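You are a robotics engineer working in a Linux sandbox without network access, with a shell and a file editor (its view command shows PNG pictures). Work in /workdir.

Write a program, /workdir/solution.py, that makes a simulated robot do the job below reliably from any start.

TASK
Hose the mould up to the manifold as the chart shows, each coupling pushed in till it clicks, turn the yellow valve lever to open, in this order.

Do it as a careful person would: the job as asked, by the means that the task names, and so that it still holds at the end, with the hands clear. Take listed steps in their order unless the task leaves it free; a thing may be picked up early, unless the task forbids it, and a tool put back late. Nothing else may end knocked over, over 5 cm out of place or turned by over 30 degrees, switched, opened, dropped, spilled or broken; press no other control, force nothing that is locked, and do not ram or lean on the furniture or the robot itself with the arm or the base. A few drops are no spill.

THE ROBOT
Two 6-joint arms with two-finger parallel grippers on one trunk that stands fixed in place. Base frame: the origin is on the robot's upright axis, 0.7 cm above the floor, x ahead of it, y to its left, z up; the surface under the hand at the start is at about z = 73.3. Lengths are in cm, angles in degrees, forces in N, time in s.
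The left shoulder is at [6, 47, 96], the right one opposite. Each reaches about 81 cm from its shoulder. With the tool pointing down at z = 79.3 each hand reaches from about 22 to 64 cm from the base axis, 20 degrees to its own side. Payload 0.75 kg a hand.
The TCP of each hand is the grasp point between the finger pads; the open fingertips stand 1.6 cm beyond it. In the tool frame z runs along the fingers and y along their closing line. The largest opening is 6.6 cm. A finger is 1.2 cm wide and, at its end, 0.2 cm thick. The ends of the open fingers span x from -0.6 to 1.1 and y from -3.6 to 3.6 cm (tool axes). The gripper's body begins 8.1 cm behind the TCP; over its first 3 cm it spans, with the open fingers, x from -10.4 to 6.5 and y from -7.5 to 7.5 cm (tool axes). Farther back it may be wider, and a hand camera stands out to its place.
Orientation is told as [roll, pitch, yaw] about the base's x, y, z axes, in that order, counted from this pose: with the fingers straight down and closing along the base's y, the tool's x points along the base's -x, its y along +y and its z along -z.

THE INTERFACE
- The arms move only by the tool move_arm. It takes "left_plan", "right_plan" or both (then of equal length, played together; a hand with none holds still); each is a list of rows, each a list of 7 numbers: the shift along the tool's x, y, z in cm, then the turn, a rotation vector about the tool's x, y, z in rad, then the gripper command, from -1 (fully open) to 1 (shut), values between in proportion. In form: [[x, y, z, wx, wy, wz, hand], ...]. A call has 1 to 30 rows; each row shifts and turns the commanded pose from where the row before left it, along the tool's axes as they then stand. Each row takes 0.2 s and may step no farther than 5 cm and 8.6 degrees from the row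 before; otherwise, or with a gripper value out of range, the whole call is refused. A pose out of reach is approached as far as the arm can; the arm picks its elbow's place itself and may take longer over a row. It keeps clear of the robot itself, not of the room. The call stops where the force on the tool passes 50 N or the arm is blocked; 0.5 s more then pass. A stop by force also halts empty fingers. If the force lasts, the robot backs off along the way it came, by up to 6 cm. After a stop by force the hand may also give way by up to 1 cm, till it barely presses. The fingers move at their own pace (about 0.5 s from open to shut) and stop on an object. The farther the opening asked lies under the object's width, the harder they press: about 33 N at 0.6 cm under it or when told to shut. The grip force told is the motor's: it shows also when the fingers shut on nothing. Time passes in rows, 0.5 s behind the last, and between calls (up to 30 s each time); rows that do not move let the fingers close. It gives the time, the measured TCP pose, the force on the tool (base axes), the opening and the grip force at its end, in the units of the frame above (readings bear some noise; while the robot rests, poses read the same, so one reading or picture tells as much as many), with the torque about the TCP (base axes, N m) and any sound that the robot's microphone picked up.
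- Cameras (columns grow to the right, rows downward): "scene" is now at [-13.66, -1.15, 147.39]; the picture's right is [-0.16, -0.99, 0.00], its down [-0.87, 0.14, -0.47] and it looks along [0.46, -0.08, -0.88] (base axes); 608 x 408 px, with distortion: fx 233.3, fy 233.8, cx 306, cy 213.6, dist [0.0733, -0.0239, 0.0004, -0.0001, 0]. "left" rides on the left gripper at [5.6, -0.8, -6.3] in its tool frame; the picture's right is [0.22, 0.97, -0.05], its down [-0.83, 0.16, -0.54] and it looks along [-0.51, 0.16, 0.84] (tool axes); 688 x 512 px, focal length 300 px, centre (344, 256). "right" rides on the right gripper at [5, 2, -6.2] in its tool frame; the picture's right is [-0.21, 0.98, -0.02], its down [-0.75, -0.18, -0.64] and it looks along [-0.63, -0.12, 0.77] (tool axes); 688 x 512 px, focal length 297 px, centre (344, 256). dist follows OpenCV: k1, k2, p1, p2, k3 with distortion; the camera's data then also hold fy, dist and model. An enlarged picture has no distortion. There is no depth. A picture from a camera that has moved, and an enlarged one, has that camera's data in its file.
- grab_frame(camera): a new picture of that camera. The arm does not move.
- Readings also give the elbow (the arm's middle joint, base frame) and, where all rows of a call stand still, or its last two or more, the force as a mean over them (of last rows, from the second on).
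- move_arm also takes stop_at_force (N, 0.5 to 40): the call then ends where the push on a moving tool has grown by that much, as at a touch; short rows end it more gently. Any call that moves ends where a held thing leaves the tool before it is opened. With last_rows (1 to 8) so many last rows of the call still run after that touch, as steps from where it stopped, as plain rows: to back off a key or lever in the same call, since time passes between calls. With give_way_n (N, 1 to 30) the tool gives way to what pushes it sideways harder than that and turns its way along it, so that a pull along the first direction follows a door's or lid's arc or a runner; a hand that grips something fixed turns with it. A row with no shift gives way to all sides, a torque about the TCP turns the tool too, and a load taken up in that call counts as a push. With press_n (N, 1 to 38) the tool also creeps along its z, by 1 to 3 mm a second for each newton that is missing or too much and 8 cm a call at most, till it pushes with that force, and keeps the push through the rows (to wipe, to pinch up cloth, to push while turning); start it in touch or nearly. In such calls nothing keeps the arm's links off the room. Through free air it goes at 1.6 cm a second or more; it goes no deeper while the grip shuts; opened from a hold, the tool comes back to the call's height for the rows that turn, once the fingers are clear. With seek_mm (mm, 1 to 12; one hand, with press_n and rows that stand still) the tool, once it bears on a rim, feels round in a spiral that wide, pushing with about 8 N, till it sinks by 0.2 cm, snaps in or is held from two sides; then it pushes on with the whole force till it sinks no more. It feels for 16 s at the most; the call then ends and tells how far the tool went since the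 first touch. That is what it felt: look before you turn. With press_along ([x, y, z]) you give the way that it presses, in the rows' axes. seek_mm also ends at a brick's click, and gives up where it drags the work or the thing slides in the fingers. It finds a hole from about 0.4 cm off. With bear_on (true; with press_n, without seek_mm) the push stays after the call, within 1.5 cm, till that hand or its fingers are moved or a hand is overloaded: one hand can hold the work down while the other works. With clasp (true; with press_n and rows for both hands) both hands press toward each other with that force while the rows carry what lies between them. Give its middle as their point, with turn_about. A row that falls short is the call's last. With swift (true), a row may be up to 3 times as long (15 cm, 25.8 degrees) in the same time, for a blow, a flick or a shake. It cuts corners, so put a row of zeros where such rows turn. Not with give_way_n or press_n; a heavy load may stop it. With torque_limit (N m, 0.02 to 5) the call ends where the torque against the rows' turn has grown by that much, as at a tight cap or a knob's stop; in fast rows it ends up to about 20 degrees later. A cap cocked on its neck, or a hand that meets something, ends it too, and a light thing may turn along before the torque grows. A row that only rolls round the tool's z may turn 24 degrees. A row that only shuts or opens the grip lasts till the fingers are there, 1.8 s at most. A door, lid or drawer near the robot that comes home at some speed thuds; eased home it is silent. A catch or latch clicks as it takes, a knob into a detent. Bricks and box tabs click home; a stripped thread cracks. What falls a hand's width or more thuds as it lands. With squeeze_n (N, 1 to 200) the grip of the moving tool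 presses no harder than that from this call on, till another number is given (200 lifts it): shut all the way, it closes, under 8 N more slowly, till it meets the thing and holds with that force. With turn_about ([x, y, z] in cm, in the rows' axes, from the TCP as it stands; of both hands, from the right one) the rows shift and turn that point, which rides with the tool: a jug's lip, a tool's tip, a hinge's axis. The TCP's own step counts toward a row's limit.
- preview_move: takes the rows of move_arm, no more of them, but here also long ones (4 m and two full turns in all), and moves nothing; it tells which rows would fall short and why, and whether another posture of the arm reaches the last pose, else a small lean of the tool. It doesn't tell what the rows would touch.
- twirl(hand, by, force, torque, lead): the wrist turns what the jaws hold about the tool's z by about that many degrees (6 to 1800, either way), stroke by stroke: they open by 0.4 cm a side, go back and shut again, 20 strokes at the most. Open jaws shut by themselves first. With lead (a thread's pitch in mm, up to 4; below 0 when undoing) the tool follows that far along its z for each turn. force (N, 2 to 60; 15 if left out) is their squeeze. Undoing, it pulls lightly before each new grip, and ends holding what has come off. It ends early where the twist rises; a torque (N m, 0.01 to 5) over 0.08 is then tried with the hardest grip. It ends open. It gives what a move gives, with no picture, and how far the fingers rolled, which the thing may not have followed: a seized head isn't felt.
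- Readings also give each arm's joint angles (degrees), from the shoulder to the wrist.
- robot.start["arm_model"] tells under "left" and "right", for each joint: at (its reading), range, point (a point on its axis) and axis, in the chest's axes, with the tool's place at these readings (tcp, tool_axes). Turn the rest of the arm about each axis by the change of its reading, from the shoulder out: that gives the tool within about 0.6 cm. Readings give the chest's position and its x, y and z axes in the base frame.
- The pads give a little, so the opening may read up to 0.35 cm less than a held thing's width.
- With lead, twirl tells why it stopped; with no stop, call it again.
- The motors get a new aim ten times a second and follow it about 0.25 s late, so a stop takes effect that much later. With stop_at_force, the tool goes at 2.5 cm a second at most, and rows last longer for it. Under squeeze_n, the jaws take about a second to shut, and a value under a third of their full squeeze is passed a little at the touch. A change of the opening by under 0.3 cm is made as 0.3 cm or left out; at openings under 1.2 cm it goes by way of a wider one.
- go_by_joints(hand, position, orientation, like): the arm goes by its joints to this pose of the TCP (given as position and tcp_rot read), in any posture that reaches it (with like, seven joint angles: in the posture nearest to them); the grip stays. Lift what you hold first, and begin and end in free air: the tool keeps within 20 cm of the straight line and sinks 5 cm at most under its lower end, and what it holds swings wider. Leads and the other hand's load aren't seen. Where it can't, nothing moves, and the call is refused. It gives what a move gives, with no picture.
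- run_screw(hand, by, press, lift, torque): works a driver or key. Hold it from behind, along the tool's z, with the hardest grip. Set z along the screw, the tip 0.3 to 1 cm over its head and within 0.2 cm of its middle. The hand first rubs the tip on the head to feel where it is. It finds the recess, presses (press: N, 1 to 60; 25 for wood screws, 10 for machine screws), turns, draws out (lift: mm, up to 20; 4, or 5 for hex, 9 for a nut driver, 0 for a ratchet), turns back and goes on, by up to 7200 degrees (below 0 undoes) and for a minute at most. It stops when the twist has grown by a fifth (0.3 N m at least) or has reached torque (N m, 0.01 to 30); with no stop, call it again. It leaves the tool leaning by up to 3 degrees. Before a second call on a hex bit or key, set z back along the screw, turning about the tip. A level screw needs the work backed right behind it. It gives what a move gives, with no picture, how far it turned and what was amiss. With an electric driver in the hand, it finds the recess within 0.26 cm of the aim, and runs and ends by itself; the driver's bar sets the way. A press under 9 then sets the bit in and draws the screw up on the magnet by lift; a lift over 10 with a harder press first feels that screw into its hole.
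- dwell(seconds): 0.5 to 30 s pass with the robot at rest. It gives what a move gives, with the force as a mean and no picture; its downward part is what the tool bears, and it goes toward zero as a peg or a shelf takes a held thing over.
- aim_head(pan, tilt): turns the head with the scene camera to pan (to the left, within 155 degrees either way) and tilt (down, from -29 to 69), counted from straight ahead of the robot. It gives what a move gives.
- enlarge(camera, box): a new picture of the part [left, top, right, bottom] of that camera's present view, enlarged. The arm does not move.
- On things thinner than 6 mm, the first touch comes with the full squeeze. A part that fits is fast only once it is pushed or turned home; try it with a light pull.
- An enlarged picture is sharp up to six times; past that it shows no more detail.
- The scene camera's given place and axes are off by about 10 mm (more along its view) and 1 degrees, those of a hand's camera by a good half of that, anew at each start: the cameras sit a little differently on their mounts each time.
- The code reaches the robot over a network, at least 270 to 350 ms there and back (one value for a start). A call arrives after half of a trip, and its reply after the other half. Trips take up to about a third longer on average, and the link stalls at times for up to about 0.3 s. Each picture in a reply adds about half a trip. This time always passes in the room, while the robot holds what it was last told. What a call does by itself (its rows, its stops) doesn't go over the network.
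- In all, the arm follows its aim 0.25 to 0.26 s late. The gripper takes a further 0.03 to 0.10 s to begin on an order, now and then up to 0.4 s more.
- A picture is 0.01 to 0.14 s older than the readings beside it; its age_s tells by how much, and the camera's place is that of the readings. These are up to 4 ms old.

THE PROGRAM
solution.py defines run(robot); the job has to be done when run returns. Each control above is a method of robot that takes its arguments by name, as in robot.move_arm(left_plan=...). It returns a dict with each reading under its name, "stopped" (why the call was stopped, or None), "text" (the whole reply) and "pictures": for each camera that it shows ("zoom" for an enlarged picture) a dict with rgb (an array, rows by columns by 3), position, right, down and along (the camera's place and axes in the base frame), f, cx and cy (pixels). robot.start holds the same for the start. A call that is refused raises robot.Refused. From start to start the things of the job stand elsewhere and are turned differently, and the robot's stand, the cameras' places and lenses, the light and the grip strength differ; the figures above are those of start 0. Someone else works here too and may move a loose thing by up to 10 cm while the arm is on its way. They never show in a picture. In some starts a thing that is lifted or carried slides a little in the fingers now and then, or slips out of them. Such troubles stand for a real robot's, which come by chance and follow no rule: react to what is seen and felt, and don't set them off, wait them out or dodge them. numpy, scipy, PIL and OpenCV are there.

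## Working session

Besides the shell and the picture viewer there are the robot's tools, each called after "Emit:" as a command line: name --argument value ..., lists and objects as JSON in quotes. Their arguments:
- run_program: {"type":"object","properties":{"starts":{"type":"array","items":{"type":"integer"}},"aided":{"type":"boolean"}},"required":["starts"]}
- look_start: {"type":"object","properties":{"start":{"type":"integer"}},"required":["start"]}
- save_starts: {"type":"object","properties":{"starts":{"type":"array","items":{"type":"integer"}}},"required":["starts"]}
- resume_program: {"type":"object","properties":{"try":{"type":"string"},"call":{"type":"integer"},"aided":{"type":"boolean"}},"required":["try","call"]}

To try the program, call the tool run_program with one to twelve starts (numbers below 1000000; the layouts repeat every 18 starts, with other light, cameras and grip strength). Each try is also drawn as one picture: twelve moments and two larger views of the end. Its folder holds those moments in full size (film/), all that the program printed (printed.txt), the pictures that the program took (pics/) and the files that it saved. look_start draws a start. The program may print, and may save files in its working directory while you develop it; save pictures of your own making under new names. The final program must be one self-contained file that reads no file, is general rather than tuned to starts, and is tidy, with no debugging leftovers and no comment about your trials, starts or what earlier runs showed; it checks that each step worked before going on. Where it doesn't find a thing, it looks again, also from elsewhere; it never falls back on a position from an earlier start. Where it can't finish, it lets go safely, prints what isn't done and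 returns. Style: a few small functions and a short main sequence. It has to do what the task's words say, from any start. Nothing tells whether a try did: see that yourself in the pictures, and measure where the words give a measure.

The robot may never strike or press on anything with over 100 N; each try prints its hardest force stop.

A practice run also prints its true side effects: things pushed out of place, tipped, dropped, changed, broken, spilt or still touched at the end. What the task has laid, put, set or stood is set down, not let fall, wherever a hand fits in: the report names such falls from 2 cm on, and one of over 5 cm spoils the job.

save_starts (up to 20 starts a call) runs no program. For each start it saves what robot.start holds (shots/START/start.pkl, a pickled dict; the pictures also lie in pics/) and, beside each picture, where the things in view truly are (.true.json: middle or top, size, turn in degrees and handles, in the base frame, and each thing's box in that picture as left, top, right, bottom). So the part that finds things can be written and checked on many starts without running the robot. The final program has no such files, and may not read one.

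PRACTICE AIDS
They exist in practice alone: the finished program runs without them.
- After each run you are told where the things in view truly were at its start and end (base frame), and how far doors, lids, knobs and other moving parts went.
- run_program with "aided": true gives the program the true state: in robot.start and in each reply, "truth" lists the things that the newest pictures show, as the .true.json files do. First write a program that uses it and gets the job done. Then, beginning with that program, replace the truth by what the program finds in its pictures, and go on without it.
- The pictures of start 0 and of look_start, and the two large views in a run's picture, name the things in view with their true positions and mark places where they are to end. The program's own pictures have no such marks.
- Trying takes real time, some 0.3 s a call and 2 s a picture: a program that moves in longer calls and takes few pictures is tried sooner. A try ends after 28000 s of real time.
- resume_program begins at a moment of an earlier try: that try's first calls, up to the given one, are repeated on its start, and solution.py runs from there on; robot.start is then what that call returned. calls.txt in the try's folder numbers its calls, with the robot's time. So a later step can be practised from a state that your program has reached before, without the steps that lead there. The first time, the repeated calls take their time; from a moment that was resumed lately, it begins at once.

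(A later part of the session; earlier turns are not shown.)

```bash
cd /workdir && cat m6.py; for f in $(grep -l "seen" runs/*/printed.txt | xargs grep -l "^seen"); do echo "== $f"; tail -n 14 $f | cut -c1-220; done
```

```text
def run(robot):
    bench=restored(robot); L,R=bench.arms; M=bench.blocks['mould']; Q=M[:3,:3]
    def inplane(a,tip): return frame(tip,0,-85 if a is L else -26,heading(pointing(tip,tip-a.shoulder)))@frame(yaw=-90*(a is L))@frame(-FINGERTIP)
    PL,PR=inplane(L,place(M,(5.8,11.7,3.5))),inplane(R,place(M,(0,10.2,1)))
    def got(a): return -Q.T@a['wrist_force']
    def show(a): return f"{place(inv(M)@a.pose(),FINGERTIP).round(1)} {got(a).round().astype(int)} {round(norm(got(a)))} {(a.reply['stopped'] or '')[28:50]}"
    L.grip(6); L.swing(raised(PL@frame((0,0,6)),14))
    L.lead=np.zeros(6); L.move(PL@frame((0,0,6))); L.ease(PL@frame((0,0,3)),learn=1); L.ease(PL); L.grip(0); print(show(L),L['opening'])
    R.jaws=0; R.lead=np.zeros(6); back=lambda d: frame(-d*Q[:,0])@PR
    R.move(raised(back(5),14),back(5)); R.ease(back(2),learn=1); R.ease(back(0)); print(show(R))
    start=place(R.pose(),FINGERTIP); F={L:np.zeros(3),R:np.zeros(3)}; want={L:np.array([13,5,44]),R:np.array([41,8,7])}
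    for i in range(22):
        for a in (L,R):
            tip=place(a.pose(),FINGERTIP); e=want[a]-got(a)
            if a is R and i<4: e=e*(1,0,0)
            F[a]+=(.6 if norm(e)>10 else .3)*e*min(1,24/norm(e))
            try: a.press(inplane(a,tip),tip,Q@F[a],step=.4)
            except Stopped: F[a]*=.5
        if i>2: print(show(L),'|',show(R),round(F[R][0]))
        if L['opening']<1 or norm(tip-start)>5: break
    for a in (L,R):
        with suppress(Stopped): a.move(a.pose(),step=.6)
    L.grip(6)
    for a in (L,R):
        with suppress(Stopped): p=a.pose()@frame((0,0,5)); a.move(p,raised(p,14),step=1.5)
        a.go_home()
    p=find_block(bench.look(M[:3,3],45),'mould',M,3,1); print('seen',p is not None and six(inv(M)@p))
== runs/018_start11/printed.txt
10.775101642990784 [40.84 49.15 85.1   2.36 20.78 -4.01]
 pre [ -0.75  10.4   -0.99   0.1  -24.09   0.14] [-31.11  -0.62   4.3 ]
stopped in row 3 (right hand): the force on the tool passed its limit at 50 N (the reading
50 [ -0.79  10.44  -1.02   0.11 -23.98   0.44] [ 2.2  -0.13 -0.6 ]
 pre [ -0.71  10.35  -0.95  -0.11 -24.19   0.14] [-22.39  -1.06  -4.7 ]
60 [ -0.7   10.34  -0.93  -0.1  -24.28   0.25] [-49.44  -0.68  -3.1 ]
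 pre [ -0.72  10.32  -0.93  -0.01 -24.09  -0.16] [-32.67  -0.68  -3.7 ]
stopped in row 4 (right hand): the force on the tool passed its limit at 54 N (the reading
68 [ -0.77  10.35  -1.    -0.2  -23.88   0.33] [ 2.45  0.73 -0.4 ]
 pre [ -0.73  10.34  -0.94  -0.11 -24.09   0.04] [-27.25  -1.6   -3.4 ]
stopped in row 4 (right hand): the force on the tool passed its limit at 50 N (the reading
76 [ -0.78  10.31  -1.01  -0.2  -23.88   0.23] [ 2.11  0.22 -1.8 ]
[([59.5, -13.5, 78.6], -47.0)]
seen [ 0.04 -0.05 -0.    0.02 -0.03  0.15] 0.9527027027027027
== runs/020_start11/printed.txt
12.690359803323432 3.344892888470447
-2.1017423798842936 0.5397655283941595
right 15 [-0.67 11.72 -0.74] [-20.    -2.46   6.3 ]
left 15 [13.55 14.01  2.29] [-9.7  31.76  7.9 ]
right 33 [-0.62 11.72 -0.74] [-32.52 -10.08   4.1 ]
left 28 [13.59 13.99  2.25] [-15.39  34.3    3.6 ]
right 41 [-0.27 12.09 -0.44] [-37.53 -12.4    6.1 ]
left 39 [14.03 13.88  2.23] [-17.68  34.92  -1.  ]
right 47 [-0.15 12.3  -0.32] [-43.86 -13.35   4.3 ]
stopped in row 4 (left hand): the arm was blocked (hand on something outside); the command
left 24 [15.05 13.91  2.36] [-1.2   7.38  6.  ]
right 57 [-0.17 12.39 -0.31] [-8.65 -3.3   2.  ]
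left 40 [15.04 13.87  2.3 ] [-15.39  25.17  -8.9 ]
seen [ 0.16  0.06 -0.    0.02 -0.03 -0.8 ] 0.9695945945945946
== runs/022_start11/printed.txt
11.455849631324895 3.344892888470447
[-0.29  0.   -0.14 -0.01  0.01 -0.01]
-85.85885836507777 2.001585819826836
[-0.13 -0.03 -0.03 -0.    0.    0.  ]
left 15 [ 7.4  12.85  0.18] [-0.8  34.15  0.1 ]
left 22 [ 7.9  12.81  0.16] [-1.15 35.83 -5.4 ]
left 27 [ 8.14 12.8   0.16] [-1.43 39.36 -8.5 ]
left 30 [ 8.22 12.8   0.19] [ -1.77  41.05 -10.2 ]
right 10 [-0.78 10.13 -1.84] [-26.01   1.06   3.7 ]
right 19 [-0.77 10.45 -1.8 ] [-27.22  -0.54   3.2 ]
right 28 [-0.75 10.97 -1.8 ] [-35.73  -0.02   1.4 ]
None stopped in row 4 (right hand): the force on the tool passed its limit at 50 N (the readings are from after the stop); the commanded pose is now the measured one
seen [-0.28 -0.12 -0.    0.01  0.01  2.21] 0.12162162162162163
seen [ 0.04 -0.05 -0.    0.02 -0.03  0.11] 0.9493243243243243
== runs/024_start11/printed.txt
[-0.12 -0.13 -0.12 -0.    0.   -0.  ]
15 [0. 0. 0.] [-0.38  9.66 -1.14] -15.0 [14.98 -1.34 -4.2 ] 16 [39.0, 85.5, 39.8]
15 [8. 1. 8.] [-0.37  9.66 -1.12] -14.9 [10.23  0.74  2.3 ] 11 [39.0, 85.3, 40.0]
15 [16.  0. 13.] [-0.35  9.66 -1.11] -15.0 [12.43  0.61  3.8 ] 13 [39.0, 85.3, 40.0]
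15 [24. -0. 18.] [-0.35  9.66 -1.1 ] -15.0 [24.32  0.5   9.7 ] 26 [39.0, 85.3, 40.0]
15 [32. -0. 19.] [-0.35  9.66 -1.09] -15.0 [38.45 -0.59 13.2 ] 41 [39.0, 85.4, 40.0]
17 [34.  0. 19.] [-0.19  9.64 -1.15] -16.6 [22.11  0.91  5.9 ] 23 [38.5, 86.7, 37.6]
17 [42. -0. 23.] [-0.19  9.64 -1.14] -16.6 [29.49  0.49  8.6 ] 31 [38.5, 86.7, 37.5]
17 [49. -1. 25.] [-0.19  9.63 -1.14] -16.6 [46.24  0.91  9.2 ] 47 [38.5, 86.7, 37.5]
stopped in row 3 (right hand): the arm was blocked (hand on something outside); the commanded pose is now the measured one
seen [ 0.1  -0.16 -0.14 -0.09 -0.12  0.1 ]
== runs/025_start11/printed.txt
[-0.08 -0.04 -0.11  0.    0.01  0.  ]
22 15 [ 2.46 11.76  3.36] -21.5 [ 9. -1. -4.] 10 [-0.35 -0.97 -0.1 ]
22 21 [ 2.63 11.77  3.41] -22.0 [18.  0. -2.] 18 [-1.14 -1.03 -1.72]
22 27 [ 2.65 11.75  3.42] -22.1 [29.  0. -3.] 29 [-1.03 -2.07 -1.81]
22 33 [ 2.65 11.75  3.42] -22.1 [34.  0. -2.] 34 [-1.21 -2.56 -2.24]
23 38 [ 2.69 11.69  3.32] -22.5 [25.  1. -2.] 25 [-1.82 -2.13 -3.51]
24 44 [ 2.69 11.65  3.06] -23.1 [32.  0. -2.] 32 [-2.4  -2.34 -4.25]
25 49 [ 2.69 11.66  2.77] -23.8 [29.  0. -1.] 29 [-2.99 -2.52 -4.73]
26 55 [ 2.71 11.56  2.51] -24.5 [23.  1. -0.] 23 [-3.61 -2.69 -5.35]
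27 61 [ 2.72 11.59  2.52] -25.2 [13.  0. -4.] 14 [-3.92 -2.84 -6.3 ]
28 67 [ 2.7  11.62  2.27] -25.8 [10.  0. -0.] 10 [-4.46 -3.09 -6.99]
29 73 [ 2.75 11.83  1.87] -27.2 [16.  1. 11.] 20 [-5.06 -3.9  -6.26]
stopped in row 3 (right hand): the arm was blocked (hand on something outside); the commanded pose is now the measured one
seen [ 0.11 -0.17 -0.15 -0.1  -0.11  0.09]
== runs/027_start11/printed.txt
91.1 [-0.37  9.68 -0.22] -12.2 [-0.  1. -2.] [-0.03  0.03  0.05] [39.3, 82.0, 45.7] stopped in row 5 (right hand): the force on the tool passed its limit at 50 N (the readings are from after the stop); the commanded pose
seen [ 0.13 -0.21 -0.19 -0.13 -0.09  0.08]
== runs/033_start11/printed.txt
seen [ 0.13 -0.21 -0.19 -0.13 -0.09  0.08]
10 [-0.2  11.63  0.07] [15.41  0.45 -5.2 ]
18.0 [-0.19 11.65  0.08] [25.8   2.54 -1.9 ]
26.0 [-0.16 11.66  0.1 ] [24.06  5.52 -2.3 ]
34.0 [-0.15 11.67  0.11] [45.45  6.97  1.4 ]
131.7 [-0.15 11.67  0.11] [47.07  6.96  1.3 ]
162.5 [-0.14 11.68  0.12] [46.71  7.3   1.2 ]
193.3 [-0.14 11.67  0.12] [45.92  7.62  2.  ]
224.2 [-0.14 11.68  0.12] [44.93  7.58  1.2 ]
255.0 [-0.14 11.68  0.12] [46.02  6.85  1.5 ]
seen [ 0.14 -0.2  -0.19 -0.13 -0.09  0.03]
== runs/038_start11/printed.txt
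[-0.2 10.1  0.6] [17  0 -2] 17 
[ 5.9 11.8  2.8] [ 3 -8  1] 9  [ 3  4 11] | [-0.2 10.1  0.6] [17 -1 -5] 18  [10  0  0]
[ 6.  11.7  2.8] [ 6 -9  9] 14  [ 6 10 21] | [-0.  11.7  0.7] [22  1 -1] 22  [19  5  7]
[ 6.  11.7  2.8] [ 6 -8 18] 20  [ 8 17 31] | [-0.  11.7  0.7] [34  9  5] 35  [27 10 14]
[ 6.  11.7  2.8] [ 7 -7 23] 25  [10 25 39] | [ 0.  11.7  0.7] [46 10  9] 48  [29 11 18]
[ 6.  11.8  2.7] [11  3 32] 34  [12 34 46] | [ 0.  11.7  0.7] [39 12  8] 41  [25 11 20]
[ 6.1 11.8  2.8] [11 -5 31] 33  [13 39 49] | [ 0.1 11.8  0.8] [38 10 11] 41  [25 11 23]
[ 6.1 11.8  2.7] [11  1 35] 36  [14 47 53] | [ 0.1 11.8  0.8] [45 12 13] 48  [25 12 24]
[ 6.1 11.8  2.7] [13  6 36] 39  [14 53 55] | [ 0.1 11.8  0.8] [36 11 10] 39  [21 11 24]
[ 6.3 11.8  2.7] [11  3 36] 38  [14 56 55] | [ 0.3 12.1  1. ] [31 10 14] 36  [22 11 25]
[ 6.3 11.8  2.8] [14 16 40] 45  [15 60 56] | [ 0.8 12.8  1.5] [-4  0  0] 4 ): the force on the to [13  6 13]
[ 6.3 11.8  2.9] [-1 -1 -2] 3  [13 59 56] | [ 3.3 15.9  4.8] [0 1 6] 6  [24  9 16]
[ 6.3 11.8  2.9] [ 0 -6  0] 6  [17 62 66] | [ 4.  20.1  7.2] [6 0 4] 7  [35 12 18]
seen [ 0.25 -0.02 -0.18 -0.13 -0.11 -0.77]
```

```bash
cd /workdir && ./final.sh && cp solution.py tmp/final_v3.py && grep -n -i -E "note\(|snapshot|truth|open\(|pickle|DEV|trial|earlier" solution.py; python -m pyflakes solution.py 2>&1 | head; cat src/a_geom.py src/b_view.py src/d_find.py
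```

```text
1503 solution.py
python3.13: No module named pyflakes
"""Hose the mould up to the manifold as the chart shows, then open the valve.

Lengths are in cm, poses are 4x4 matrices. A block's frame lies in the middle of its
row of ports, with x into the ports and z up. A coupling's frame lies in the middle
of its sleeve, with x toward its tip.
"""
from collections import namedtuple
from contextlib import suppress
from functools import partial
from itertools import chain, combinations, product
from operator import itemgetter

import cv2
import numpy as np
from numpy.linalg import inv, norm
from scipy import ndimage
from scipy.optimize import least_squares
from scipy.sparse.csgraph import dijkstra
from scipy.spatial import KDTree
from scipy.spatial.transform import Rotation


class Failed(Exception):
    """A step did not work."""


class Stopped(Failed):
    """A move ended early."""


# ---------------------------------------------------------------- geometry

FLAT = np.array([1, 1, 0])


def frame(position=(0, 0, 0), roll=0, pitch=0, yaw=0):
    pose = np.eye(4)
    pose[:3, :3] = Rotation.from_euler("xyz", [roll, pitch, yaw], degrees=True).as_matrix()
    pose[:3, 3] = position
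    return pose


def twist(step):
    """The pose made of a shift and a rotation vector."""
    pose = np.eye(4)
    pose[:3, :3] = cv2.Rodrigues(np.asarray(step[3:], float))[0]
    pose[:3, 3] = step[:3]
    return pose


def untwist(pose):
    return np.r_[pose[:3, 3], Rotation.from_matrix(pose[:3, :3]).as_rotvec()]


def steps(poses):
    return np.array([untwist(inv(before) @ after) for before, after in zip(poses, poses[1:])])


def place(pose, points):
    return np.asarray(points, float) @ pose[:3, :3].T + pose[:3, 3]


def raised(pose, height):
    return frame((0, 0, height)) @ pose


def unit(vectors):
    return vectors / (norm(vectors, axis=-1, keepdims=True) + 1e-9)


def distance(points, others):
    """How far each point is from the nearest of the others."""
    return KDTree(np.reshape(others, (-1, 3))).query(points)[0]


def heading(pose):
    return np.degrees(np.arctan2(pose[1, 0], pose[0, 0]))


def wrap(degrees):
    return (degrees + 180) % 360 - 180


def pointing(position, axis):
    """The frame at `position` with x along `axis` and y level."""
    x, y, z = unit(np.asarray(axis, float))
    return frame(position, 0, -np.degrees(np.arcsin(z)), np.degrees(np.arctan2(y, x)))


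# ---------------------------------------------------------------- pictures

CHANNELS = {"brass": (0.3, 0.7, -1), "red": (1, -1, 0), "blue": (-1, 0, 1),
            "white": (0.3, 0.5, 0.2), "black": (-0.3, -0.5, -0.2)}

# Points on a thing's edges, the directions along and out of them, and the colour inside.
Outline = namedtuple("Outline", "points along outward colours")


class View:
    """A white-balanced picture with the pose of its camera."""

    def __init__(self, picture):
        rgb = np.asarray(picture["rgb"], np.float32)
        sample = rgb[::4, ::4].reshape(-1, 3)
        sample = sample[(sample.min(1) > 55) & (sample.max(1) < 245)]
        sample = sample[np.ptp(sample, axis=1) < 0.3 * sample.max(1)]
        if len(sample) > 100:
            rgb = rgb / np.median(sample / sample.mean(1, keepdims=True), axis=0)
        self.rgb = rgb
        self.size = np.array(rgb.shape[1::-1])
        self.hidden = np.zeros(rgb.shape[:2], np.uint8)
        self.f, self.centre = picture["f"], np.array([picture["cx"], picture["cy"]])
        self.pose = np.eye(4)
        self.pose[:3] = np.transpose([picture[k] for k in ("right", "down", "along", "position")])

    def project(self, points):
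        local = (np.asarray(points) - self.pose[:3, 3]) @ self.pose[:3, :3]
        return local[..., :2] / np.maximum(local[..., 2:], 0.1) * self.f + self.centre - 0.5

    def rays(self, pixels):
        flat = (np.asarray(pixels) + 0.5 - self.centre) / self.f
        return unit(np.concatenate([flat, np.ones_like(flat[..., :1])], -1) @ self.pose[:3, :3].T)

    def on_level(self, pixels, z):
        rays = self.rays(pixels)
        return self.pose[:3, 3] + rays * (z - self.pose[2, 3]) / np.minimum(rays[..., 2:], -1e-3)

    def scale(self, point):
        """Pixels to the cm at that point."""
        return self.f / max((point - self.pose[:3, 3]) @ self.pose[:3, 2], 1)

    def shows(self, pixels, margin=2):
        return np.all((pixels > margin) & (pixels < self.size - 1 - margin), axis=-1)

    def hide(self, points):
        """Leave out the part of the picture that a body with these corners covers."""
        self.hide_pixels(self.project(points))

    def hide_pixels(self, corners):
        cv2.fillConvexPoly(self.hidden, cv2.convexHull(np.int32(corners)), 1)

    def sample(self, pixels, image=None):
        image = self.rgb if image is None else image
        if image.ndim == 3:
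            return np.stack([self.sample(pixels, image[..., i]) for i in range(3)], -1)
        return ndimage.map_coordinates(image, [pixels[..., 1], pixels[..., 0]], order=1,
                                       mode="nearest")


def join(outlines):
    return Outline(*(np.concatenate(field) for field in zip(*outlines)))


def circle(middle, radius, colour, outward=1, axes=(1, 2), count=28):
    turn = np.linspace(0, 2 * np.pi, count, endpoint=False)
    plane = np.eye(3)[list(axes)]
    spokes = np.c_[np.cos(turn), np.sin(turn)] @ plane
    along = np.c_[-np.sin(turn), np.cos(turn)] @ plane
    return Outline(middle + radius * spokes, along, outward * spokes, np.full(count, colour))


def line(start, end, outward, colour, count=8):
    along = np.subtract(end, start)
    return Outline(start + np.linspace(0.1, 0.9, count)[:, None] * along,
                   np.tile(unit(along), (count, 1)), np.tile(outward, (count, 1)),
                   np.full(count, colour))


def rectangle(middle, size, colour, axes=(1, 2)):
    a, b = np.eye(3)[list(axes)] * np.reshape(size, (2, 1)) / 2
    return join(line(middle + side - half, middle + side + half, unit(side), colour)
                for side, half in ((a, b), (-a, b), (b, a), (-b, a)))


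def has_colour(rgb, colour):
    red, green, blue = np.moveaxis(rgb, -1, 0)
    top = rgb.max(-1) + 12
    if colour == "brass":
        return (green - blue > 0.2 * top) & (red > green) & (green - blue > 0.8 * (red - green))
    if colour == "red":
        return (red - green > 0.3 * top) & (green - blue < 0.45 * (red - green))
    if colour == "blue":
        return (blue - red > 0.3 * top) & (blue - green > 0.14 * top)
    return np.ptp(rgb, axis=-1) < 0.25 * top


def find_edges(view, pose, outline, reach):
    """Search across the outline; give the points found, their normals and pixels."""
    pixels = view.project(place(pose, outline.points))
    along, outward = (view.project(place(pose, outline.points + 0.02 * way)) - pixels
                      for way in (outline.along, outline.outward))
    normals = unit(along[:, ::-1] * [1, -1])
    normals *= np.sign(np.sum(normals * outward, axis=1, keepdims=True))
    across = np.arange(-np.ceil(reach) - 3, np.ceil(reach) + 3.1, 0.5)
    probes = pixels[:, None] + across[:, None] * normals[:, None]
    rgb = view.sample(probes)
    level = np.einsum("nsc,nc->ns", rgb, np.array([CHANNELS[c] for c in outline.colours]))
    fall = -ndimage.gaussian_filter1d(level, 2, axis=1, order=1, mode="nearest") * 2
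    inside = np.roll(rgb, 4, axis=1)
    fits = (fall >= np.roll(fall, 1, 1)) & (fall > np.roll(fall, -1, 1)) & (abs(across) <= reach)
    fits &= (fall > 1.5 + 0.035 * inside.max(-1)) & (view.sample(probes, view.hidden) == 0)
    for colour in set(outline.colours):
        fits[outline.colours == colour] &= has_colour(inside[outline.colours == colour], colour)
    best = np.argmax(fits * fall * (1 - 0.5 * (across / reach) ** 2), axis=1)
    rows = np.flatnonzero(fits.any(1) & view.shows(pixels, 4))
    before, peak, after = (fall[rows, best[rows] + k] for k in (-1, 0, 1))
    offset = across[best[rows]] + 0.25 * (before - after) / (before - 2 * peak + after)
    return rows, normals[rows], pixels[rows] + offset[:, None] * normals[rows]


def fit(view, pose, outline, reach, slack):
    """Move `pose` till the outline lies on the picture's edges.

    `outline` may be a function of the camera's place in the thing's frame; `reach` is how
    far the search begins, and `slack` how far (cm, degrees) each freedom may be off
    `pose`. Gives the pose and, for each outline point in sight, whether an edge lies on it.
    """
    prior, step = pose, np.zeros(6)
    stiffness = 4 / np.r_[slack[:3], np.radians(slack[3:])] ** 2
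    first = max(2.0, reach * view.scale(pose[:3, 3]))
    for span in [*np.geomspace(first, 2, 6), 2]:
        edges = outline(place(inv(pose), view.pose[:3, 3])) if callable(outline) else outline
        rows, normals, pixels = find_edges(view, pose, edges, span)

        def misses(step):
            shown = view.project(place(prior @ twist(step), edges.points[rows]))
            return np.sum((shown - pixels) * normals, axis=1)

        slope = np.transpose([misses(step + d) - misses(step) for d in 1e-4 * np.eye(6)]) * 1e4
        for _ in range(6):
            miss = misses(step)
            weighted = slope.T / ((0.3 * span) ** 2 + miss ** 2)
            step = step - np.linalg.solve(weighted @ slope + np.diag(stiffness),
                                          weighted @ miss + stiffness * step)
        pose = prior @ twist(step)
    hits = np.zeros(len(edges.points), bool)
    hits[rows] = abs(misses(step)) < 1.2
    return pose, hits[view.sample(view.project(place(pose, edges.points)), view.hidden) == 0]


# ---------------------------------------------------------------- finding things

BENCH_MIDDLE = np.array([52.0, 0, 79])
SEEN_FROM = 27  # nearer than that, the robot's own front may hide the bench from the head
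SPACING = 0.43  # of the points along a traced hose


def blur(image, sigma):
    return cv2.GaussianBlur(image.astype(np.float32), (0, 0), sigma)


def look_map(view, look, sigma):
    """How much each part of the picture has that look, up to 1."""
    brightness = view.rgb.max(-1)
    if look == "light":
        level = np.log(view.rgb.min(-1) + 40)
        return np.clip((blur(level, sigma) - blur(level, 4 * sigma)) * 4, -0.3, 1)
    if look == "ring":
        return np.interp(look_map(view, "brass", sigma), [0, 0.15, 0.45, 0.7], [0, 1, 1, 0])
    if look == "dark":
        return blur(brightness < 0.62 * np.percentile(brightness, 75), sigma)
    match = has_colour(blur(view.rgb, 0.7), look)
    if look == "black":
        around = ndimage.grey_closing(blur(view.rgb[..., 1], sigma), int(25 * sigma) + 1)
        match = match * np.interp((blur(brightness, sigma) + 5) / (around + 5), [0.4, 0.85], [1, 0])
    return blur(match, sigma)


def grid(*spans):
    """All combinations of steps; a span is (half width, step)."""
    ticks = [np.arange(-round(half / step), round(half / step) + 1) * step for half, step in spans]
    return np.stack(np.meshgrid(*ticks, indexing="ij"), -1).reshape(-1, len(spans))


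def search(view, spots, maps, places, yaws):
    """The level pose, out of these places and yaws, where the spots look most as they should."""
    best = -np.inf, None
    for yaw in yaws:
        score = np.zeros(len(places))
        turn = frame(yaw=yaw)
        for point, look, weight in spots:
            pixels = np.rint(view.project(places + place(turn, point))).astype(int)
            shown = view.shows(pixels, 0)
            score[shown] += weight * maps[look][pixels[shown, 1], pixels[shown, 0]]
        if score.max() > best[0]:
            best = score.max(), frame(places[score.argmax()], yaw=yaw)
    return best


def coarse_pose(view, shape, places, yaws, grain=0.5):
    sigma = grain * view.scale(places.mean(0))
    maps = {look: look_map(view, look, sigma) * (view.hidden == 0)
            for look in {spot[1] for spot in shape.spots}}
    return search(view, shape.spots, maps, places, yaws)[1]


def find_block(view, name, guess, span, tilt):
    """The pose of the mould or manifold near `guess`, or None."""
    shape = SHAPES[name]
    places = guess[:3, 3] + grid((span, 0.4), (span, 0.4), (span, 1)) @ view.pose[:3, :3].T
    pose = coarse_pose(view, shape, places, heading(guess) + np.arange(-9, 10, 3))
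    outline = shape.outline
    if name == "mould" and unit(place(inv(pose), view.pose[:3, 3]))[0] > -0.25:
        outline = Outline(*(field[outline.points[:, 0] > 0.1] for field in outline))
    pose, hits = fit(view, pose, outline, 0.6, (3, 3, 3, tilt, tilt, 6))
    return pose if hits.mean() > 0.42 else None


def find_camera_mount(view):
    """The true pose of a hand's camera, given a view of its open fingers in the hand's frame."""
    shape = SHAPES["fingers"]
    places = grid((1.4, 0.1), (1.4, 0.1), (2.6, 0.2)) @ view.pose[:3, :3].T
    pose = coarse_pose(view, shape, places, [0], grain=0.08)
    pose, hits = fit(view, pose, shape.outline, 0.25, (2, 2, 2, 0.4, 0.4, 0.4))
    return inv(pose) @ view.pose if hits.mean() > 0.8 else None


def read_chart(view):
    """The ports of each hose, from the colour of the line under each dot. Hides the chart."""
    brass = has_colour(blur(view.rgb, 0.7), "brass")
    _, _, stats, dots = cv2.connectedComponentsWithStats(brass.astype(np.uint8))
    width, height, area = stats[:, 2:].T
    dots = dots[(area > 12) & (area > 0.5 * width * height) & (width < 2 * height) & (width < 40)]
    dots = dots[np.argsort(dots[:, 0])]
    for first, last in combinations(dots, 2):
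        along = last - first
        down = along[::-1] * [-1, 1]
        u, v = np.array([along, down]) @ (dots - first).T / (along @ along)
        row = dots[(abs(v) < 0.012) & (abs(u - 0.5) < 0.51)]
        if len(row) != len(PORTS):
            continue
        chart = {"blue": [], "black": [], "red": []}
        for port, dot in zip(PORTS, row):
            rgb = view.sample(dot + 0.06 * down + np.linspace(-0.04, 0.04, 41)[:, None] * along)
            ink = rgb[rgb.min(1).argmin()]
            chart[next((c for c in ("red", "blue") if has_colour(ink, c)), "black")].append(port)
        if all(len(ports) == 2 for ports in chart.values()):
            view.hide_pixels(first + ((0.5, 0.05) + grid((0.6, 0.6), (0.35, 0.35))) @ [along, down])
            return chart
    return None


def blobs(mask, least):
    _, _, stats, middles = cv2.connectedComponentsWithStats(mask.astype(np.uint8))
    return middles[1:][stats[1:, 4] >= least]


def middle_line(points, start, bridge):
    """The longest line through these points near `start`, in order from there to its far end."""
    near = KDTree(points).query_ball_point(np.unique(np.round(points), axis=0), 1.2)
    points = np.array([points[rows].mean(0) for rows in near if len(rows) > 12] or [start])
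    gaps = norm(points[:, None] - points, axis=2)
    vanishing = points[:, 0] < SEEN_FROM
    along = dijkstra(gaps ** 1.5 * (gaps < np.where(np.outer(vanishing, vanishing), 20, bridge)))
    far = norm(points - start, axis=1)
    along = along[np.argmax(np.isfinite(along) @ np.maximum(40 - far, 1) - far)]
    return points[np.argsort(along)[:np.isfinite(along).sum()]]


def fit_coupling(view, colour, guesses, reach, slack):
    """The best fit from these guesses: the share of its outline that shows, and its pose."""
    best = -1, None
    for guess in guesses:
        if best[0] < 0.75:
            pose, hits = fit(view, guess, partial(coupling_outline, colour), reach, slack)
            coloured = has_colour(view.sample(view.project(place(pose, SLEEVE))), colour)
            score = hits.sum() / max(len(hits), 55) * (coloured.mean() > 0.3)
            if score > best[0] + 0.08:
                best = score, pose
    return best


def find_couplings(view, colour, height, leeway):
    """The couplings of that colour that lie about level near that height, the clearest first."""
    spots = [(point, colour, 1 / 9) for point in SLEEVE]
    spots += [((0, y, 0), colour, -0.15) for y in (-1.5, 1.5)]
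    spots += [((x, 0, z), "brass", 0.35) for x, z in ((1.55, 0.75), (2.2, 0.3), (2.7, 0.1))]
    spots += [((-1.9, 0, 0.55), colour, -0.2), ((-3, 0, 0), colour, 0.2), ((0, 0, 0), "brass", -1)]
    eye = view.pose[:3, 3]
    scale = view.f / (1.25 * (eye[2] - height))
    maps = {look: look_map(view, look, 0.12 * scale) for look in (colour, "brass")}
    tips = view.on_level(blobs(maps["brass"] > 0.4, 0.1 * scale ** 2), height)
    found = []
    for tip in tips[norm(tips - eye, axis=1) < 2.4 * (eye[2] - height)]:
        places = tip + grid((3, 0.25), (3, 0.25), (0, 1))
        score, pose = search(view, spots, maps, places, range(0, 360, 12))
        if score > 1:
            guesses = [pose @ frame((0, -yaw / 25, 0), yaw=yaw) for yaw in (0, -12, 12, -24, 24)]
            score, pose = fit_coupling(view, colour, guesses, 0.4, (5, 5, leeway, 0.1, 15, 20))
            filled = view.sample(view.project(place(pose, SLEEVE)), maps[colour]).mean()
            if score > 0.6 and filled > 0.4:
                found.append((score, pose))
    found = [pose for _, pose in sorted(found, key=itemgetter(0), reverse=True)]
    return [pose for i, pose in enumerate(found)
            if all(norm(pose[:3, 3] - other[:3, 3]) > 1.5 for other in found[:i])]
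```

Emit:
run_program --starts '[120,121,122,123,124,125,126,127,128,129,130,131]'

```text
start 120: the program ran to its end; ended at 908 s after 501 calls; force stops 1, the hardest at 50 N; side effects: none; picture: runs/061_start120/film.png
truly, at the start (base frame, cm): black hose middle [41.9, 17.7, 75.4]; black coupling middle [50.4, 20.2, 75.8], turned -106.0 degrees; black coupling middle [53.5, 17.6, 75.8], turned -71.0 degrees; red hose middle [27.3, -9.8, 75.4]; red coupling middle [39.1, 3.0, 75.8], turned -82.0 degrees; red coupling middle [37.6, -22.5, 75.8], turned -98.0 degrees; blue hose middle [31.5, -22.8, 75.7]; blue coupling middle [41.5, -15.9, 75.8], turned -89.0 degrees; blue coupling middle [42.7, -26.4, 75.8], turned -73.0 degrees; yellow valve lever middle [54.0, 3.2, 84.8], turned to 0.0 degrees (shut 0.0, open 90.0); steel mould middle [56.9, -23.5, 80.2], turned -115.0 degrees
truly, at the end (base frame, cm): black hose middle [39.5, -15.9, 78.3]; black coupling middle [50.0, -17.3, 80.4], turned -116.0 degrees; black coupling middle [47.7, -22.4, 80.4], turned -114.0 degrees; red hose middle [38.8, -9.0, 79.2]; red coupling middle [50.0, 5.6, 80.5], turned -97.0 degrees; red coupling middle [45.4, -27.5, 80.5], turned -114.0 degrees; blue hose middle [44.4, -9.0, 80.3]; blue coupling middle [52.4, -12.2, 80.5], turned -116.0 degrees; blue coupling middle [49.2, -0.8, 80.5], turned -95.0 degrees; yellow valve lever middle [57.9, -1.8, 84.8], turned to 90.0 degrees (shut 0.0, open 90.0)
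truly, parts that move: yellow valve lever turns from 0 (shut) to 90 (open) degrees: 0 at the start, 0 to 90 on the way, 90 at the end
Port 1: the coupling does not go into port 1.

start 121: the program ran to its end; ended at 934 s after 499 calls; force stops 0; side effects: none; picture: runs/061_start121/film.png
truly, at the start (base frame, cm): black hose middle [30.4, 10.6, 74.3]; black coupling middle [40.0, 17.4, 74.7], turned -78.0 degrees; black coupling middle [41.3, 7.6, 74.7], turned -80.0 degrees; red hose middle [25.6, -14.1, 74.3]; red coupling middle [37.5, -6.9, 74.7], turned -114.0 degrees; red coupling middle [35.8, -26.7, 74.7], turned -99.0 degrees; blue hose middle [25.1, -39.4, 74.3]; blue coupling middle [38.6, -36.4, 74.7], turned -102.0 degrees; blue coupling middle [32.5, -46.0, 74.7], turned -84.0 degrees; yellow valve lever middle [50.2, -0.1, 83.7], turned to 0.0 degrees (shut 0.0, open 90.0); steel mould middle [51.8, -23.7, 79.1], turned -63.0 degrees
truly, at the end (base frame, cm): black hose middle [34.6, -32.1, 77.9]; black coupling middle [42.7, -25.2, 79.3], turned -64.0 degrees; black coupling middle [45.1, -30.3, 79.3], turned -62.0 degrees; red hose middle [40.5, -17.8, 80.3]; red coupling middle [46.0, 1.9, 79.4], turned -89.0 degrees; red coupling middle [47.7, -35.1, 79.4], turned -66.0 degrees; blue hose middle [40.8, -18.1, 80.8]; blue coupling middle [40.2, -20.3, 79.3], turned 126.0 degrees; blue coupling middle [45.8, -4.5, 79.4], turned -89.0 degrees; yellow valve lever middle [54.6, -4.6, 83.7], turned to 90.0 degrees (shut 0.0, open 90.0); red tape gun middle [39.5, 74.1, 76.7], turned 4.0 degrees
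truly, parts that move: yellow valve lever turns from 0 (shut) to 90 (open) degrees: 0 at the start, 0 to 90 on the way, 90 at the end
Port 1: the blue coupling was not gripped.
Port 1: the blue coupling was not gripped.

start 122: the program ran to its end; ended at 1054 s after 555 calls; force stops 0; side effects: none; picture: runs/061_start122/film.png
truly, at the start (base frame, cm): black hose middle [24.5, 27.0, 74.4]; black coupling middle [37.2, 24.9, 74.7], turned -119.0 degrees; black coupling middle [28.0, 16.5, 74.7], turned -129.0 degrees; red hose middle [29.8, 0.3, 74.3]; red coupling middle [38.8, 15.6, 74.7], turned -61.0 degrees; red coupling middle [41.5, -6.0, 74.7], turned -57.0 degrees; blue hose middle [28.0, -35.1, 74.4]; blue coupling middle [38.6, -34.7, 74.7], turned -131.0 degrees; blue coupling middle [36.7, -44.6, 74.7], turned -109.0 degrees; yellow valve lever middle [49.3, 8.0, 83.8], turned to 0.0 degrees (shut 0.0, open 90.0); steel mould middle [55.0, -17.0, 79.1], turned -103.0 degrees
truly, at the end (base frame, cm): black hose middle [36.6, -12.7, 77.0]; black coupling middle [46.9, -12.3, 79.4], turned -104.0 degrees; black coupling middle [45.7, -17.8, 79.4], turned -103.0 degrees; red hose middle [35.8, -5.5, 78.3]; red coupling middle [45.0, 10.1, 79.4], turned -92.0 degrees; red coupling middle [44.5, -23.2, 79.4], turned -103.0 degrees; blue hose middle [36.2, -1.5, 76.8]; blue coupling middle [44.9, 3.7, 79.4], turned -92.0 degrees; blue coupling middle [48.3, -6.9, 79.4], turned -101.0 degrees; yellow valve lever middle [53.7, 3.4, 83.8], turned to 90.0 degrees (shut 0.0, open 90.0)
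truly, parts that move: yellow valve lever turns from 0 (shut) to 90 (open) degrees: 0 at the start, 0 to 90 on the way, 90 at the end
Port 1: the coupling did not click in port 1.

start 123: the program ran to its end; ended at 565 s after 318 calls; force stops 0; side effects: none; picture: runs/061_start123/film.png
truly, at the start (base frame, cm): black hose middle [38.4, 29.3, 73.7]; black coupling middle [45.2, 39.0, 74.1], turned -58.0 degrees; black coupling middle [49.5, 30.2, 74.1], turned -57.0 degrees; red hose middle [26.1, 6.7, 73.7]; red coupling middle [39.3, 14.2, 74.1], turned -107.0 degrees; red coupling middle [35.5, -4.8, 74.1], turned -92.0 degrees; blue hose middle [31.2, -24.7, 73.7]; blue coupling middle [35.3, -12.0, 74.1], turned -56.0 degrees; blue coupling middle [45.6, -27.9, 74.1], turned -75.0 degrees; yellow valve lever middle [52.7, 14.9, 83.2], turned to 0.0 degrees (shut 0.0, open 90.0); steel mould middle [60.9, -9.7, 78.5], turned -32.0 degrees
truly, at the end (base frame, cm): black hose middle [50.6, -26.0, 77.3]; black coupling middle [53.7, -15.8, 78.8], turned -34.0 degrees; black coupling middle [58.5, -18.7, 78.8], turned -32.0 degrees; red hose middle [35.7, 5.9, 75.1]; red coupling middle [48.5, 17.1, 78.8], turned -94.0 degrees; red coupling middle [43.5, -10.3, 74.2], turned -116.0 degrees; blue hose middle [41.5, -3.2, 76.1]; blue coupling middle [48.0, 10.7, 78.8], turned -93.0 degrees; blue coupling middle [49.0, -12.7, 78.8], turned -33.0 degrees; yellow valve lever middle [52.7, 14.9, 83.2], turned to 0.0 degrees (shut 0.0, open 90.0)
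truly, parts that move: yellow valve lever turns from 0 (shut) to 90 (open) degrees: 0 at the start, 0 to 0 on the way, 0 at the end
Port 4: the red hose is too short for the way the mould stands.
Stopped: the valve has to stay shut while a port is empty. Not done: port 4, the valve.

start 124: the program ran to its end; ended at 776 s after 437 calls; force stops 1, the hardest at 50 N; side effects: none; picture: runs/061_start124/film.png
truly, at the start (base frame, cm): black hose middle [27.6, 10.0, 75.0]; black coupling middle [38.2, 16.4, 75.3], turned -78.0 degrees; black coupling middle [37.2, 7.2, 75.3], turned -71.0 degrees; red hose middle [31.1, -14.2, 74.9]; red coupling middle [39.3, -0.7, 75.3], turned -75.0 degrees; red coupling middle [44.9, -21.9, 75.3], turned -75.0 degrees; blue hose middle [31.4, -39.4, 75.0]; blue coupling middle [36.0, -27.6, 75.3], turned -53.0 degrees; blue coupling middle [40.7, -35.4, 75.3], turned -20.0 degrees; yellow valve lever middle [49.9, 4.7, 84.4], turned to 0.0 degrees (shut 0.0, open 90.0); steel mould middle [58.3, -20.1, 79.7], turned -105.0 degrees
truly, at the end (base frame, cm): black hose middle [39.9, -15.1, 78.2]; black coupling middle [50.5, -15.0, 80.0], turned -106.0 degrees; black coupling middle [49.0, -20.4, 80.0], turned -104.0 degrees; red hose middle [36.9, -9.4, 78.6]; red coupling middle [45.5, 6.2, 80.0], turned -85.0 degrees; red coupling middle [47.6, -25.8, 80.0], turned -105.0 degrees; blue hose middle [38.8, -6.2, 77.5]; blue coupling middle [46.0, -0.2, 80.0], turned -85.0 degrees; blue coupling middle [51.9, -9.7, 80.0], turned -103.0 degrees; yellow valve lever middle [54.8, 0.6, 84.4], turned to 90.0 degrees (shut 0.0, open 90.0); red tape gun middle [31.5, 77.3, 77.3], turned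 10.0 degrees
truly, parts that move: yellow valve lever turns from 0 (shut) to 90 (open) degrees: 0 at the start, 0 to 90 on the way, 90 at the end
Port FLOW: the coupling did not click in port FLOW.

start 125: the program ran to its end; ended at 810 s after 449 calls; force stops 0; side effects: none; picture: runs/061_start125/film.png
truly, at the start (base frame, cm): black hose middle [24.5, 20.8, 75.0]; black coupling middle [36.5, 21.1, 75.3], turned -105.0 degrees; black coupling middle [32.7, 17.6, 75.3], turned -77.0 degrees; red hose middle [34.1, -14.1, 74.9]; red coupling middle [39.2, 2.7, 75.3], turned -52.0 degrees; red coupling middle [47.8, -19.2, 75.3], turned -53.0 degrees; blue hose middle [33.1, -40.1, 75.0]; blue coupling middle [41.1, -32.3, 75.3], turned -76.0 degrees; blue coupling middle [44.4, -38.4, 75.3], turned -53.0 degrees; yellow valve lever middle [50.5, 8.9, 84.4], turned to 0.0 degrees (shut 0.0, open 90.0)
truly, at the end (base frame, cm): black hose middle [44.6, -4.4, 77.4]; black coupling middle [54.8, -6.5, 80.0], turned -119.0 degrees; black coupling middle [52.1, -11.5, 80.0], turned -117.0 degrees; red hose middle [37.8, -1.2, 77.7]; red coupling middle [46.4, 11.2, 80.0], turned -96.0 degrees; red coupling middle [49.5, -16.5, 80.0], turned -117.0 degrees; blue hose middle [42.0, 0.6, 78.1]; blue coupling middle [45.7, 4.9, 80.0], turned -96.0 degrees; blue coupling middle [57.2, -1.6, 80.0], turned -115.0 degrees; yellow valve lever middle [54.5, 4.0, 84.4], turned to 90.0 degrees (shut 0.0, open 90.0)
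truly, parts that move: yellow valve lever turns from 0 (shut) to 90 (open) degrees: 0 at the start, 0 to 90 on the way, 90 at the end
Port 1: the coupling did not click in port 1.
Port 1: the coupling did not click in port 1.

start 126: the program ran to its end; ended at 697 s after 386 calls; force stops 0; side effects: none; picture: runs/061_start126/film.png
truly, at the start (base frame, cm): black hose middle [27.0, 6.3, 73.8]; black coupling middle [27.7, 19.1, 74.2], turned -30.0 degrees; black coupling middle [40.2, 8.0, 74.2], turned -58.0 degrees; red hose middle [38.8, -11.0, 73.8]; red coupling middle [49.1, -1.0, 74.2], turned -99.0 degrees; red coupling middle [51.2, -21.7, 74.2], turned -90.0 degrees; blue hose middle [31.8, -35.4, 73.8]; blue coupling middle [41.2, -27.9, 74.2], turned -94.0 degrees; blue coupling middle [43.6, -43.6, 74.2], turned -98.0 degrees; yellow valve lever middle [54.1, 10.2, 83.3], turned to 0.0 degrees (shut 0.0, open 90.0); steel mould middle [63.0, -14.8, 78.6], turned -66.0 degrees
truly, at the end (base frame, cm): black hose middle [45.6, -22.6, 77.1]; black coupling middle [53.7, -15.8, 78.8], turned -67.0 degrees; black coupling middle [56.1, -20.9, 78.9], turned -66.0 degrees; red hose middle [48.6, -8.5, 79.4]; red coupling middle [49.6, 11.6, 78.9], turned -82.0 degrees; red coupling middle [58.4, -26.0, 79.0], turned -68.0 degrees; blue hose middle [40.8, -4.7, 77.5]; blue coupling middle [51.5, -10.7, 78.9], turned 114.0 degrees; blue coupling middle [50.2, 5.3, 78.8], turned 95.0 degrees; yellow valve lever middle [59.0, 6.1, 83.3], turned to 90.0 degrees (shut 0.0, open 90.0)
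truly, parts that move: yellow valve lever turns from 0 (shut) to 90 (open) degrees: 0 at the start, 0 to 90 on the way, 90 at the end

start 127: the program ran to its end; ended at 687 s after 392 calls; force stops 0; side effects: none; picture: runs/061_start127/film.png
truly, at the start (base frame, cm): black hose middle [37.2, 20.6, 73.8]; black coupling middle [48.2, 25.5, 74.1], turned -87.0 degrees; black coupling middle [46.8, 16.0, 74.1], turned -84.0 degrees; red hose middle [32.3, -0.3, 73.7]; red coupling middle [44.7, 10.3, 74.1], turned -101.0 degrees; red coupling middle [39.9, -17.9, 74.1], turned -126.0 degrees; blue hose middle [35.4, -17.0, 74.0]; blue coupling middle [43.2, -23.7, 74.1], turned -178.0 degrees; blue coupling middle [33.7, -30.7, 74.1], turned -163.0 degrees; yellow valve lever middle [55.3, 10.6, 83.2], turned to 0.0 degrees (shut 0.0, open 90.0)
truly, at the end (base frame, cm): black hose middle [41.8, -14.7, 76.8]; black coupling middle [51.9, -11.8, 78.8], turned -90.0 degrees; black coupling middle [52.0, -17.5, 78.8], turned -89.0 degrees; red hose middle [43.3, -5.6, 78.2]; red coupling middle [50.9, 12.3, 78.8], turned -86.0 degrees; red coupling middle [51.9, -23.0, 78.9], turned -90.0 degrees; blue hose middle [41.0, -0.6, 76.8]; blue coupling middle [51.2, 6.0, 78.8], turned -88.0 degrees; blue coupling middle [51.9, -6.3, 78.8], turned -89.0 degrees; yellow valve lever middle [60.0, 6.3, 83.2], turned to 90.0 degrees (shut 0.0, open 90.0)
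truly, parts that move: yellow valve lever turns from 0 (shut) to 90 (open) degrees: 0 at the start, 0 to 90 on the way, 90 at the end

start 128: the program ran to its end; ended at 620 s after 345 calls; force stops 0; side effects: none; picture: runs/061_start128/film.png
truly, at the start (base frame, cm): black hose middle [36.4, 12.3, 75.1]; black coupling middle [43.0, 22.6, 75.4], turned -57.0 degrees; black coupling middle [48.2, 11.3, 75.4], turned -69.0 degrees; red hose middle [25.0, -6.9, 75.0]; red coupling middle [39.4, 5.3, 75.4], turned -78.0 degrees; red coupling middle [31.5, -22.7, 75.4], turned -115.0 degrees; blue hose middle [32.4, -47.2, 75.1]; blue coupling middle [35.7, -35.3, 75.4], turned -54.0 degrees; blue coupling middle [45.1, -45.2, 75.4], turned -47.0 degrees; yellow valve lever middle [53.0, 0.2, 84.5], turned to 0.0 degrees (shut 0.0, open 90.0); steel mould middle [59.0, -26.0, 79.8], turned -99.0 degrees
truly, at the end (base frame, cm): black hose middle [40.2, -23.1, 78.3]; black coupling middle [50.7, -21.8, 80.1], turned -100.0 degrees; black coupling middle [49.9, -27.4, 80.1], turned -99.0 degrees; red hose middle [40.6, -14.8, 79.5]; red coupling middle [48.8, 2.3, 80.1], turned -92.0 degrees; red coupling middle [48.9, -32.9, 80.2], turned -99.0 degrees; blue hose middle [39.7, -10.2, 77.6]; blue coupling middle [48.4, -4.0, 80.1], turned -93.0 degrees; blue coupling middle [51.6, -16.3, 80.1], turned -98.0 degrees; yellow valve lever middle [57.2, -4.5, 84.5], turned to 90.0 degrees (shut 0.0, open 90.0); red tape gun middle [45.2, 74.7, 77.4], turned 2.0 degrees
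truly, parts that move: yellow valve lever turns from 0 (shut) to 90 (open) degrees: 0 at the start, 0 to 90 on the way, 90 at the end

start 129: the program ran to its end; ended at 811 s after 432 calls; force stops 0; side effects: none; picture: runs/061_start129/film.png
truly, at the start (base frame, cm): black hose middle [28.5, 33.6, 73.7]; black coupling middle [36.4, 26.2, 74.1], turned -156.0 degrees; black coupling middle [31.8, 23.6, 74.1], turned -137.0 degrees; red hose middle [25.4, -1.6, 73.7]; red coupling middle [33.9, 7.4, 74.1], turned -100.0 degrees; red coupling middle [38.5, -4.8, 74.1], turned -51.0 degrees; blue hose middle [26.9, -23.5, 73.7]; blue coupling middle [35.9, -23.3, 74.1], turned -130.0 degrees; blue coupling middle [38.1, -28.5, 74.1], turned -88.0 degrees; yellow valve lever middle [51.6, 15.5, 83.2], turned to 0.0 degrees (shut 0.0, open 90.0); steel mould middle [57.0, -9.2, 78.5], turned -79.0 degrees
truly, at the end (base frame, cm): black hose middle [38.5, -13.3, 76.6]; black coupling middle [47.7, -8.2, 78.8], turned -80.0 degrees; black coupling middle [48.9, -13.7, 78.8], turned -78.0 degrees; red hose middle [42.1, -0.9, 78.9]; red coupling middle [47.5, 17.8, 78.8], turned -95.0 degrees; red coupling middle [49.9, -19.2, 78.8], turned -81.0 degrees; blue hose middle [36.5, 4.2, 76.8]; blue coupling middle [46.8, 11.5, 78.8], turned -96.0 degrees; blue coupling middle [46.7, -2.8, 78.8], turned -78.0 degrees; yellow valve lever middle [55.6, 10.5, 83.2], turned to 90.0 degrees (shut 0.0, open 90.0)
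truly, parts that move: yellow valve lever turns from 0 (shut) to 90 (open) degrees: 0 at the start, 0 to 90 on the way, 90 at the end

start 130: the program ran to its end; ended at 634 s after 348 calls; force stops 0; side effects: none; picture: runs/061_start130/film.png
truly, at the start (base frame, cm): black hose middle [31.3, 11.1, 74.6]; black coupling middle [42.6, 17.0, 74.9], turned -88.0 degrees; black coupling middle [40.1, 2.0, 74.9], turned -110.0 degrees; red hose middle [30.7, -18.4, 74.5]; red coupling middle [41.3, -5.1, 74.9], turned -72.0 degrees; red coupling middle [42.2, -25.7, 74.9], turned -67.0 degrees; blue hose middle [27.8, -25.3, 74.8]; blue coupling middle [40.3, -20.1, 74.9], turned -98.0 degrees; blue coupling middle [35.9, -35.5, 74.9], turned -108.0 degrees; yellow valve lever middle [52.6, 3.2, 84.0], turned to 0.0 degrees (shut 0.0, open 90.0); steel mould middle [56.8, -22.1, 79.3], turned -77.0 degrees
truly, at the end (base frame, cm): black hose middle [38.3, -26.6, 78.0]; black coupling middle [47.6, -21.4, 79.6], turned -77.0 degrees; black coupling middle [48.9, -26.8, 79.6], turned -76.0 degrees; red hose middle [42.2, -14.4, 80.2]; red coupling middle [48.2, 4.7, 79.6], turned -83.0 degrees; red coupling middle [50.2, -32.2, 79.7], turned -79.0 degrees; blue hose middle [37.6, -11.3, 79.7]; blue coupling middle [46.3, -15.9, 79.6], turned 105.0 degrees; blue coupling middle [48.5, -1.6, 79.6], turned -84.0 degrees; yellow valve lever middle [57.4, -0.9, 84.0], turned to 90.0 degrees (shut 0.0, open 90.0); red tape gun middle [35.1, 76.1, 76.9], turned 9.0 degrees
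truly, parts that move: yellow valve lever turns from 0 (shut) to 90 (open) degrees: 0 at the start, 0 to 90 on the way, 90 at the end

start 131: the program ran to its end; ended at 737 s after 416 calls; force stops 2, the hardest at 50 N; side effects: none; picture: runs/061_start131/film.png
truly, at the start (base frame, cm): black hose middle [31.5, 29.2, 74.6]; black coupling middle [43.7, 31.3, 74.9], turned -110.0 degrees; black coupling middle [37.5, 18.0, 74.9], turned -123.0 degrees; red hose middle [26.5, -10.9, 74.5]; red coupling middle [34.5, 4.2, 74.9], turned -65.0 degrees; red coupling middle [40.1, -19.9, 74.9], turned -81.0 degrees; blue hose middle [33.3, -27.1, 75.0]; blue coupling middle [43.8, -26.3, 75.0], turned -125.0 degrees; blue coupling middle [43.1, -34.5, 74.9], turned -98.0 degrees; yellow valve lever middle [46.5, 6.8, 84.0], turned to 0.0 degrees (shut 0.0, open 90.0); steel mould middle [62.3, -11.4, 79.3], turned -55.0 degrees
truly, at the end (base frame, cm): black hose middle [46.7, -22.3, 77.8]; black coupling middle [53.5, -14.2, 79.6], turned -56.0 degrees; black coupling middle [56.7, -18.8, 79.6], turned -55.0 degrees; red hose middle [45.1, -9.6, 80.0]; red coupling middle [42.1, 8.6, 79.6], turned -87.0 degrees; red coupling middle [59.8, -23.3, 79.7], turned -57.0 degrees; blue hose middle [37.2, -7.9, 77.4]; blue coupling middle [50.3, -9.6, 79.6], turned 125.0 degrees; blue coupling middle [42.2, 2.3, 79.6], turned -88.0 degrees; yellow valve lever middle [51.0, 2.4, 84.0], turned to 90.0 degrees (shut 0.0, open 90.0); red tape gun middle [33.8, 80.7, 76.9], turned 5.0 degrees
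truly, parts that move: yellow valve lever turns from 0 (shut) to 90 (open) degrees: 0 at the start, 0 to 90 on the way, 90 at the end
Port 3: the left arm was stopped.
Port 3: the left arm was stopped.
```

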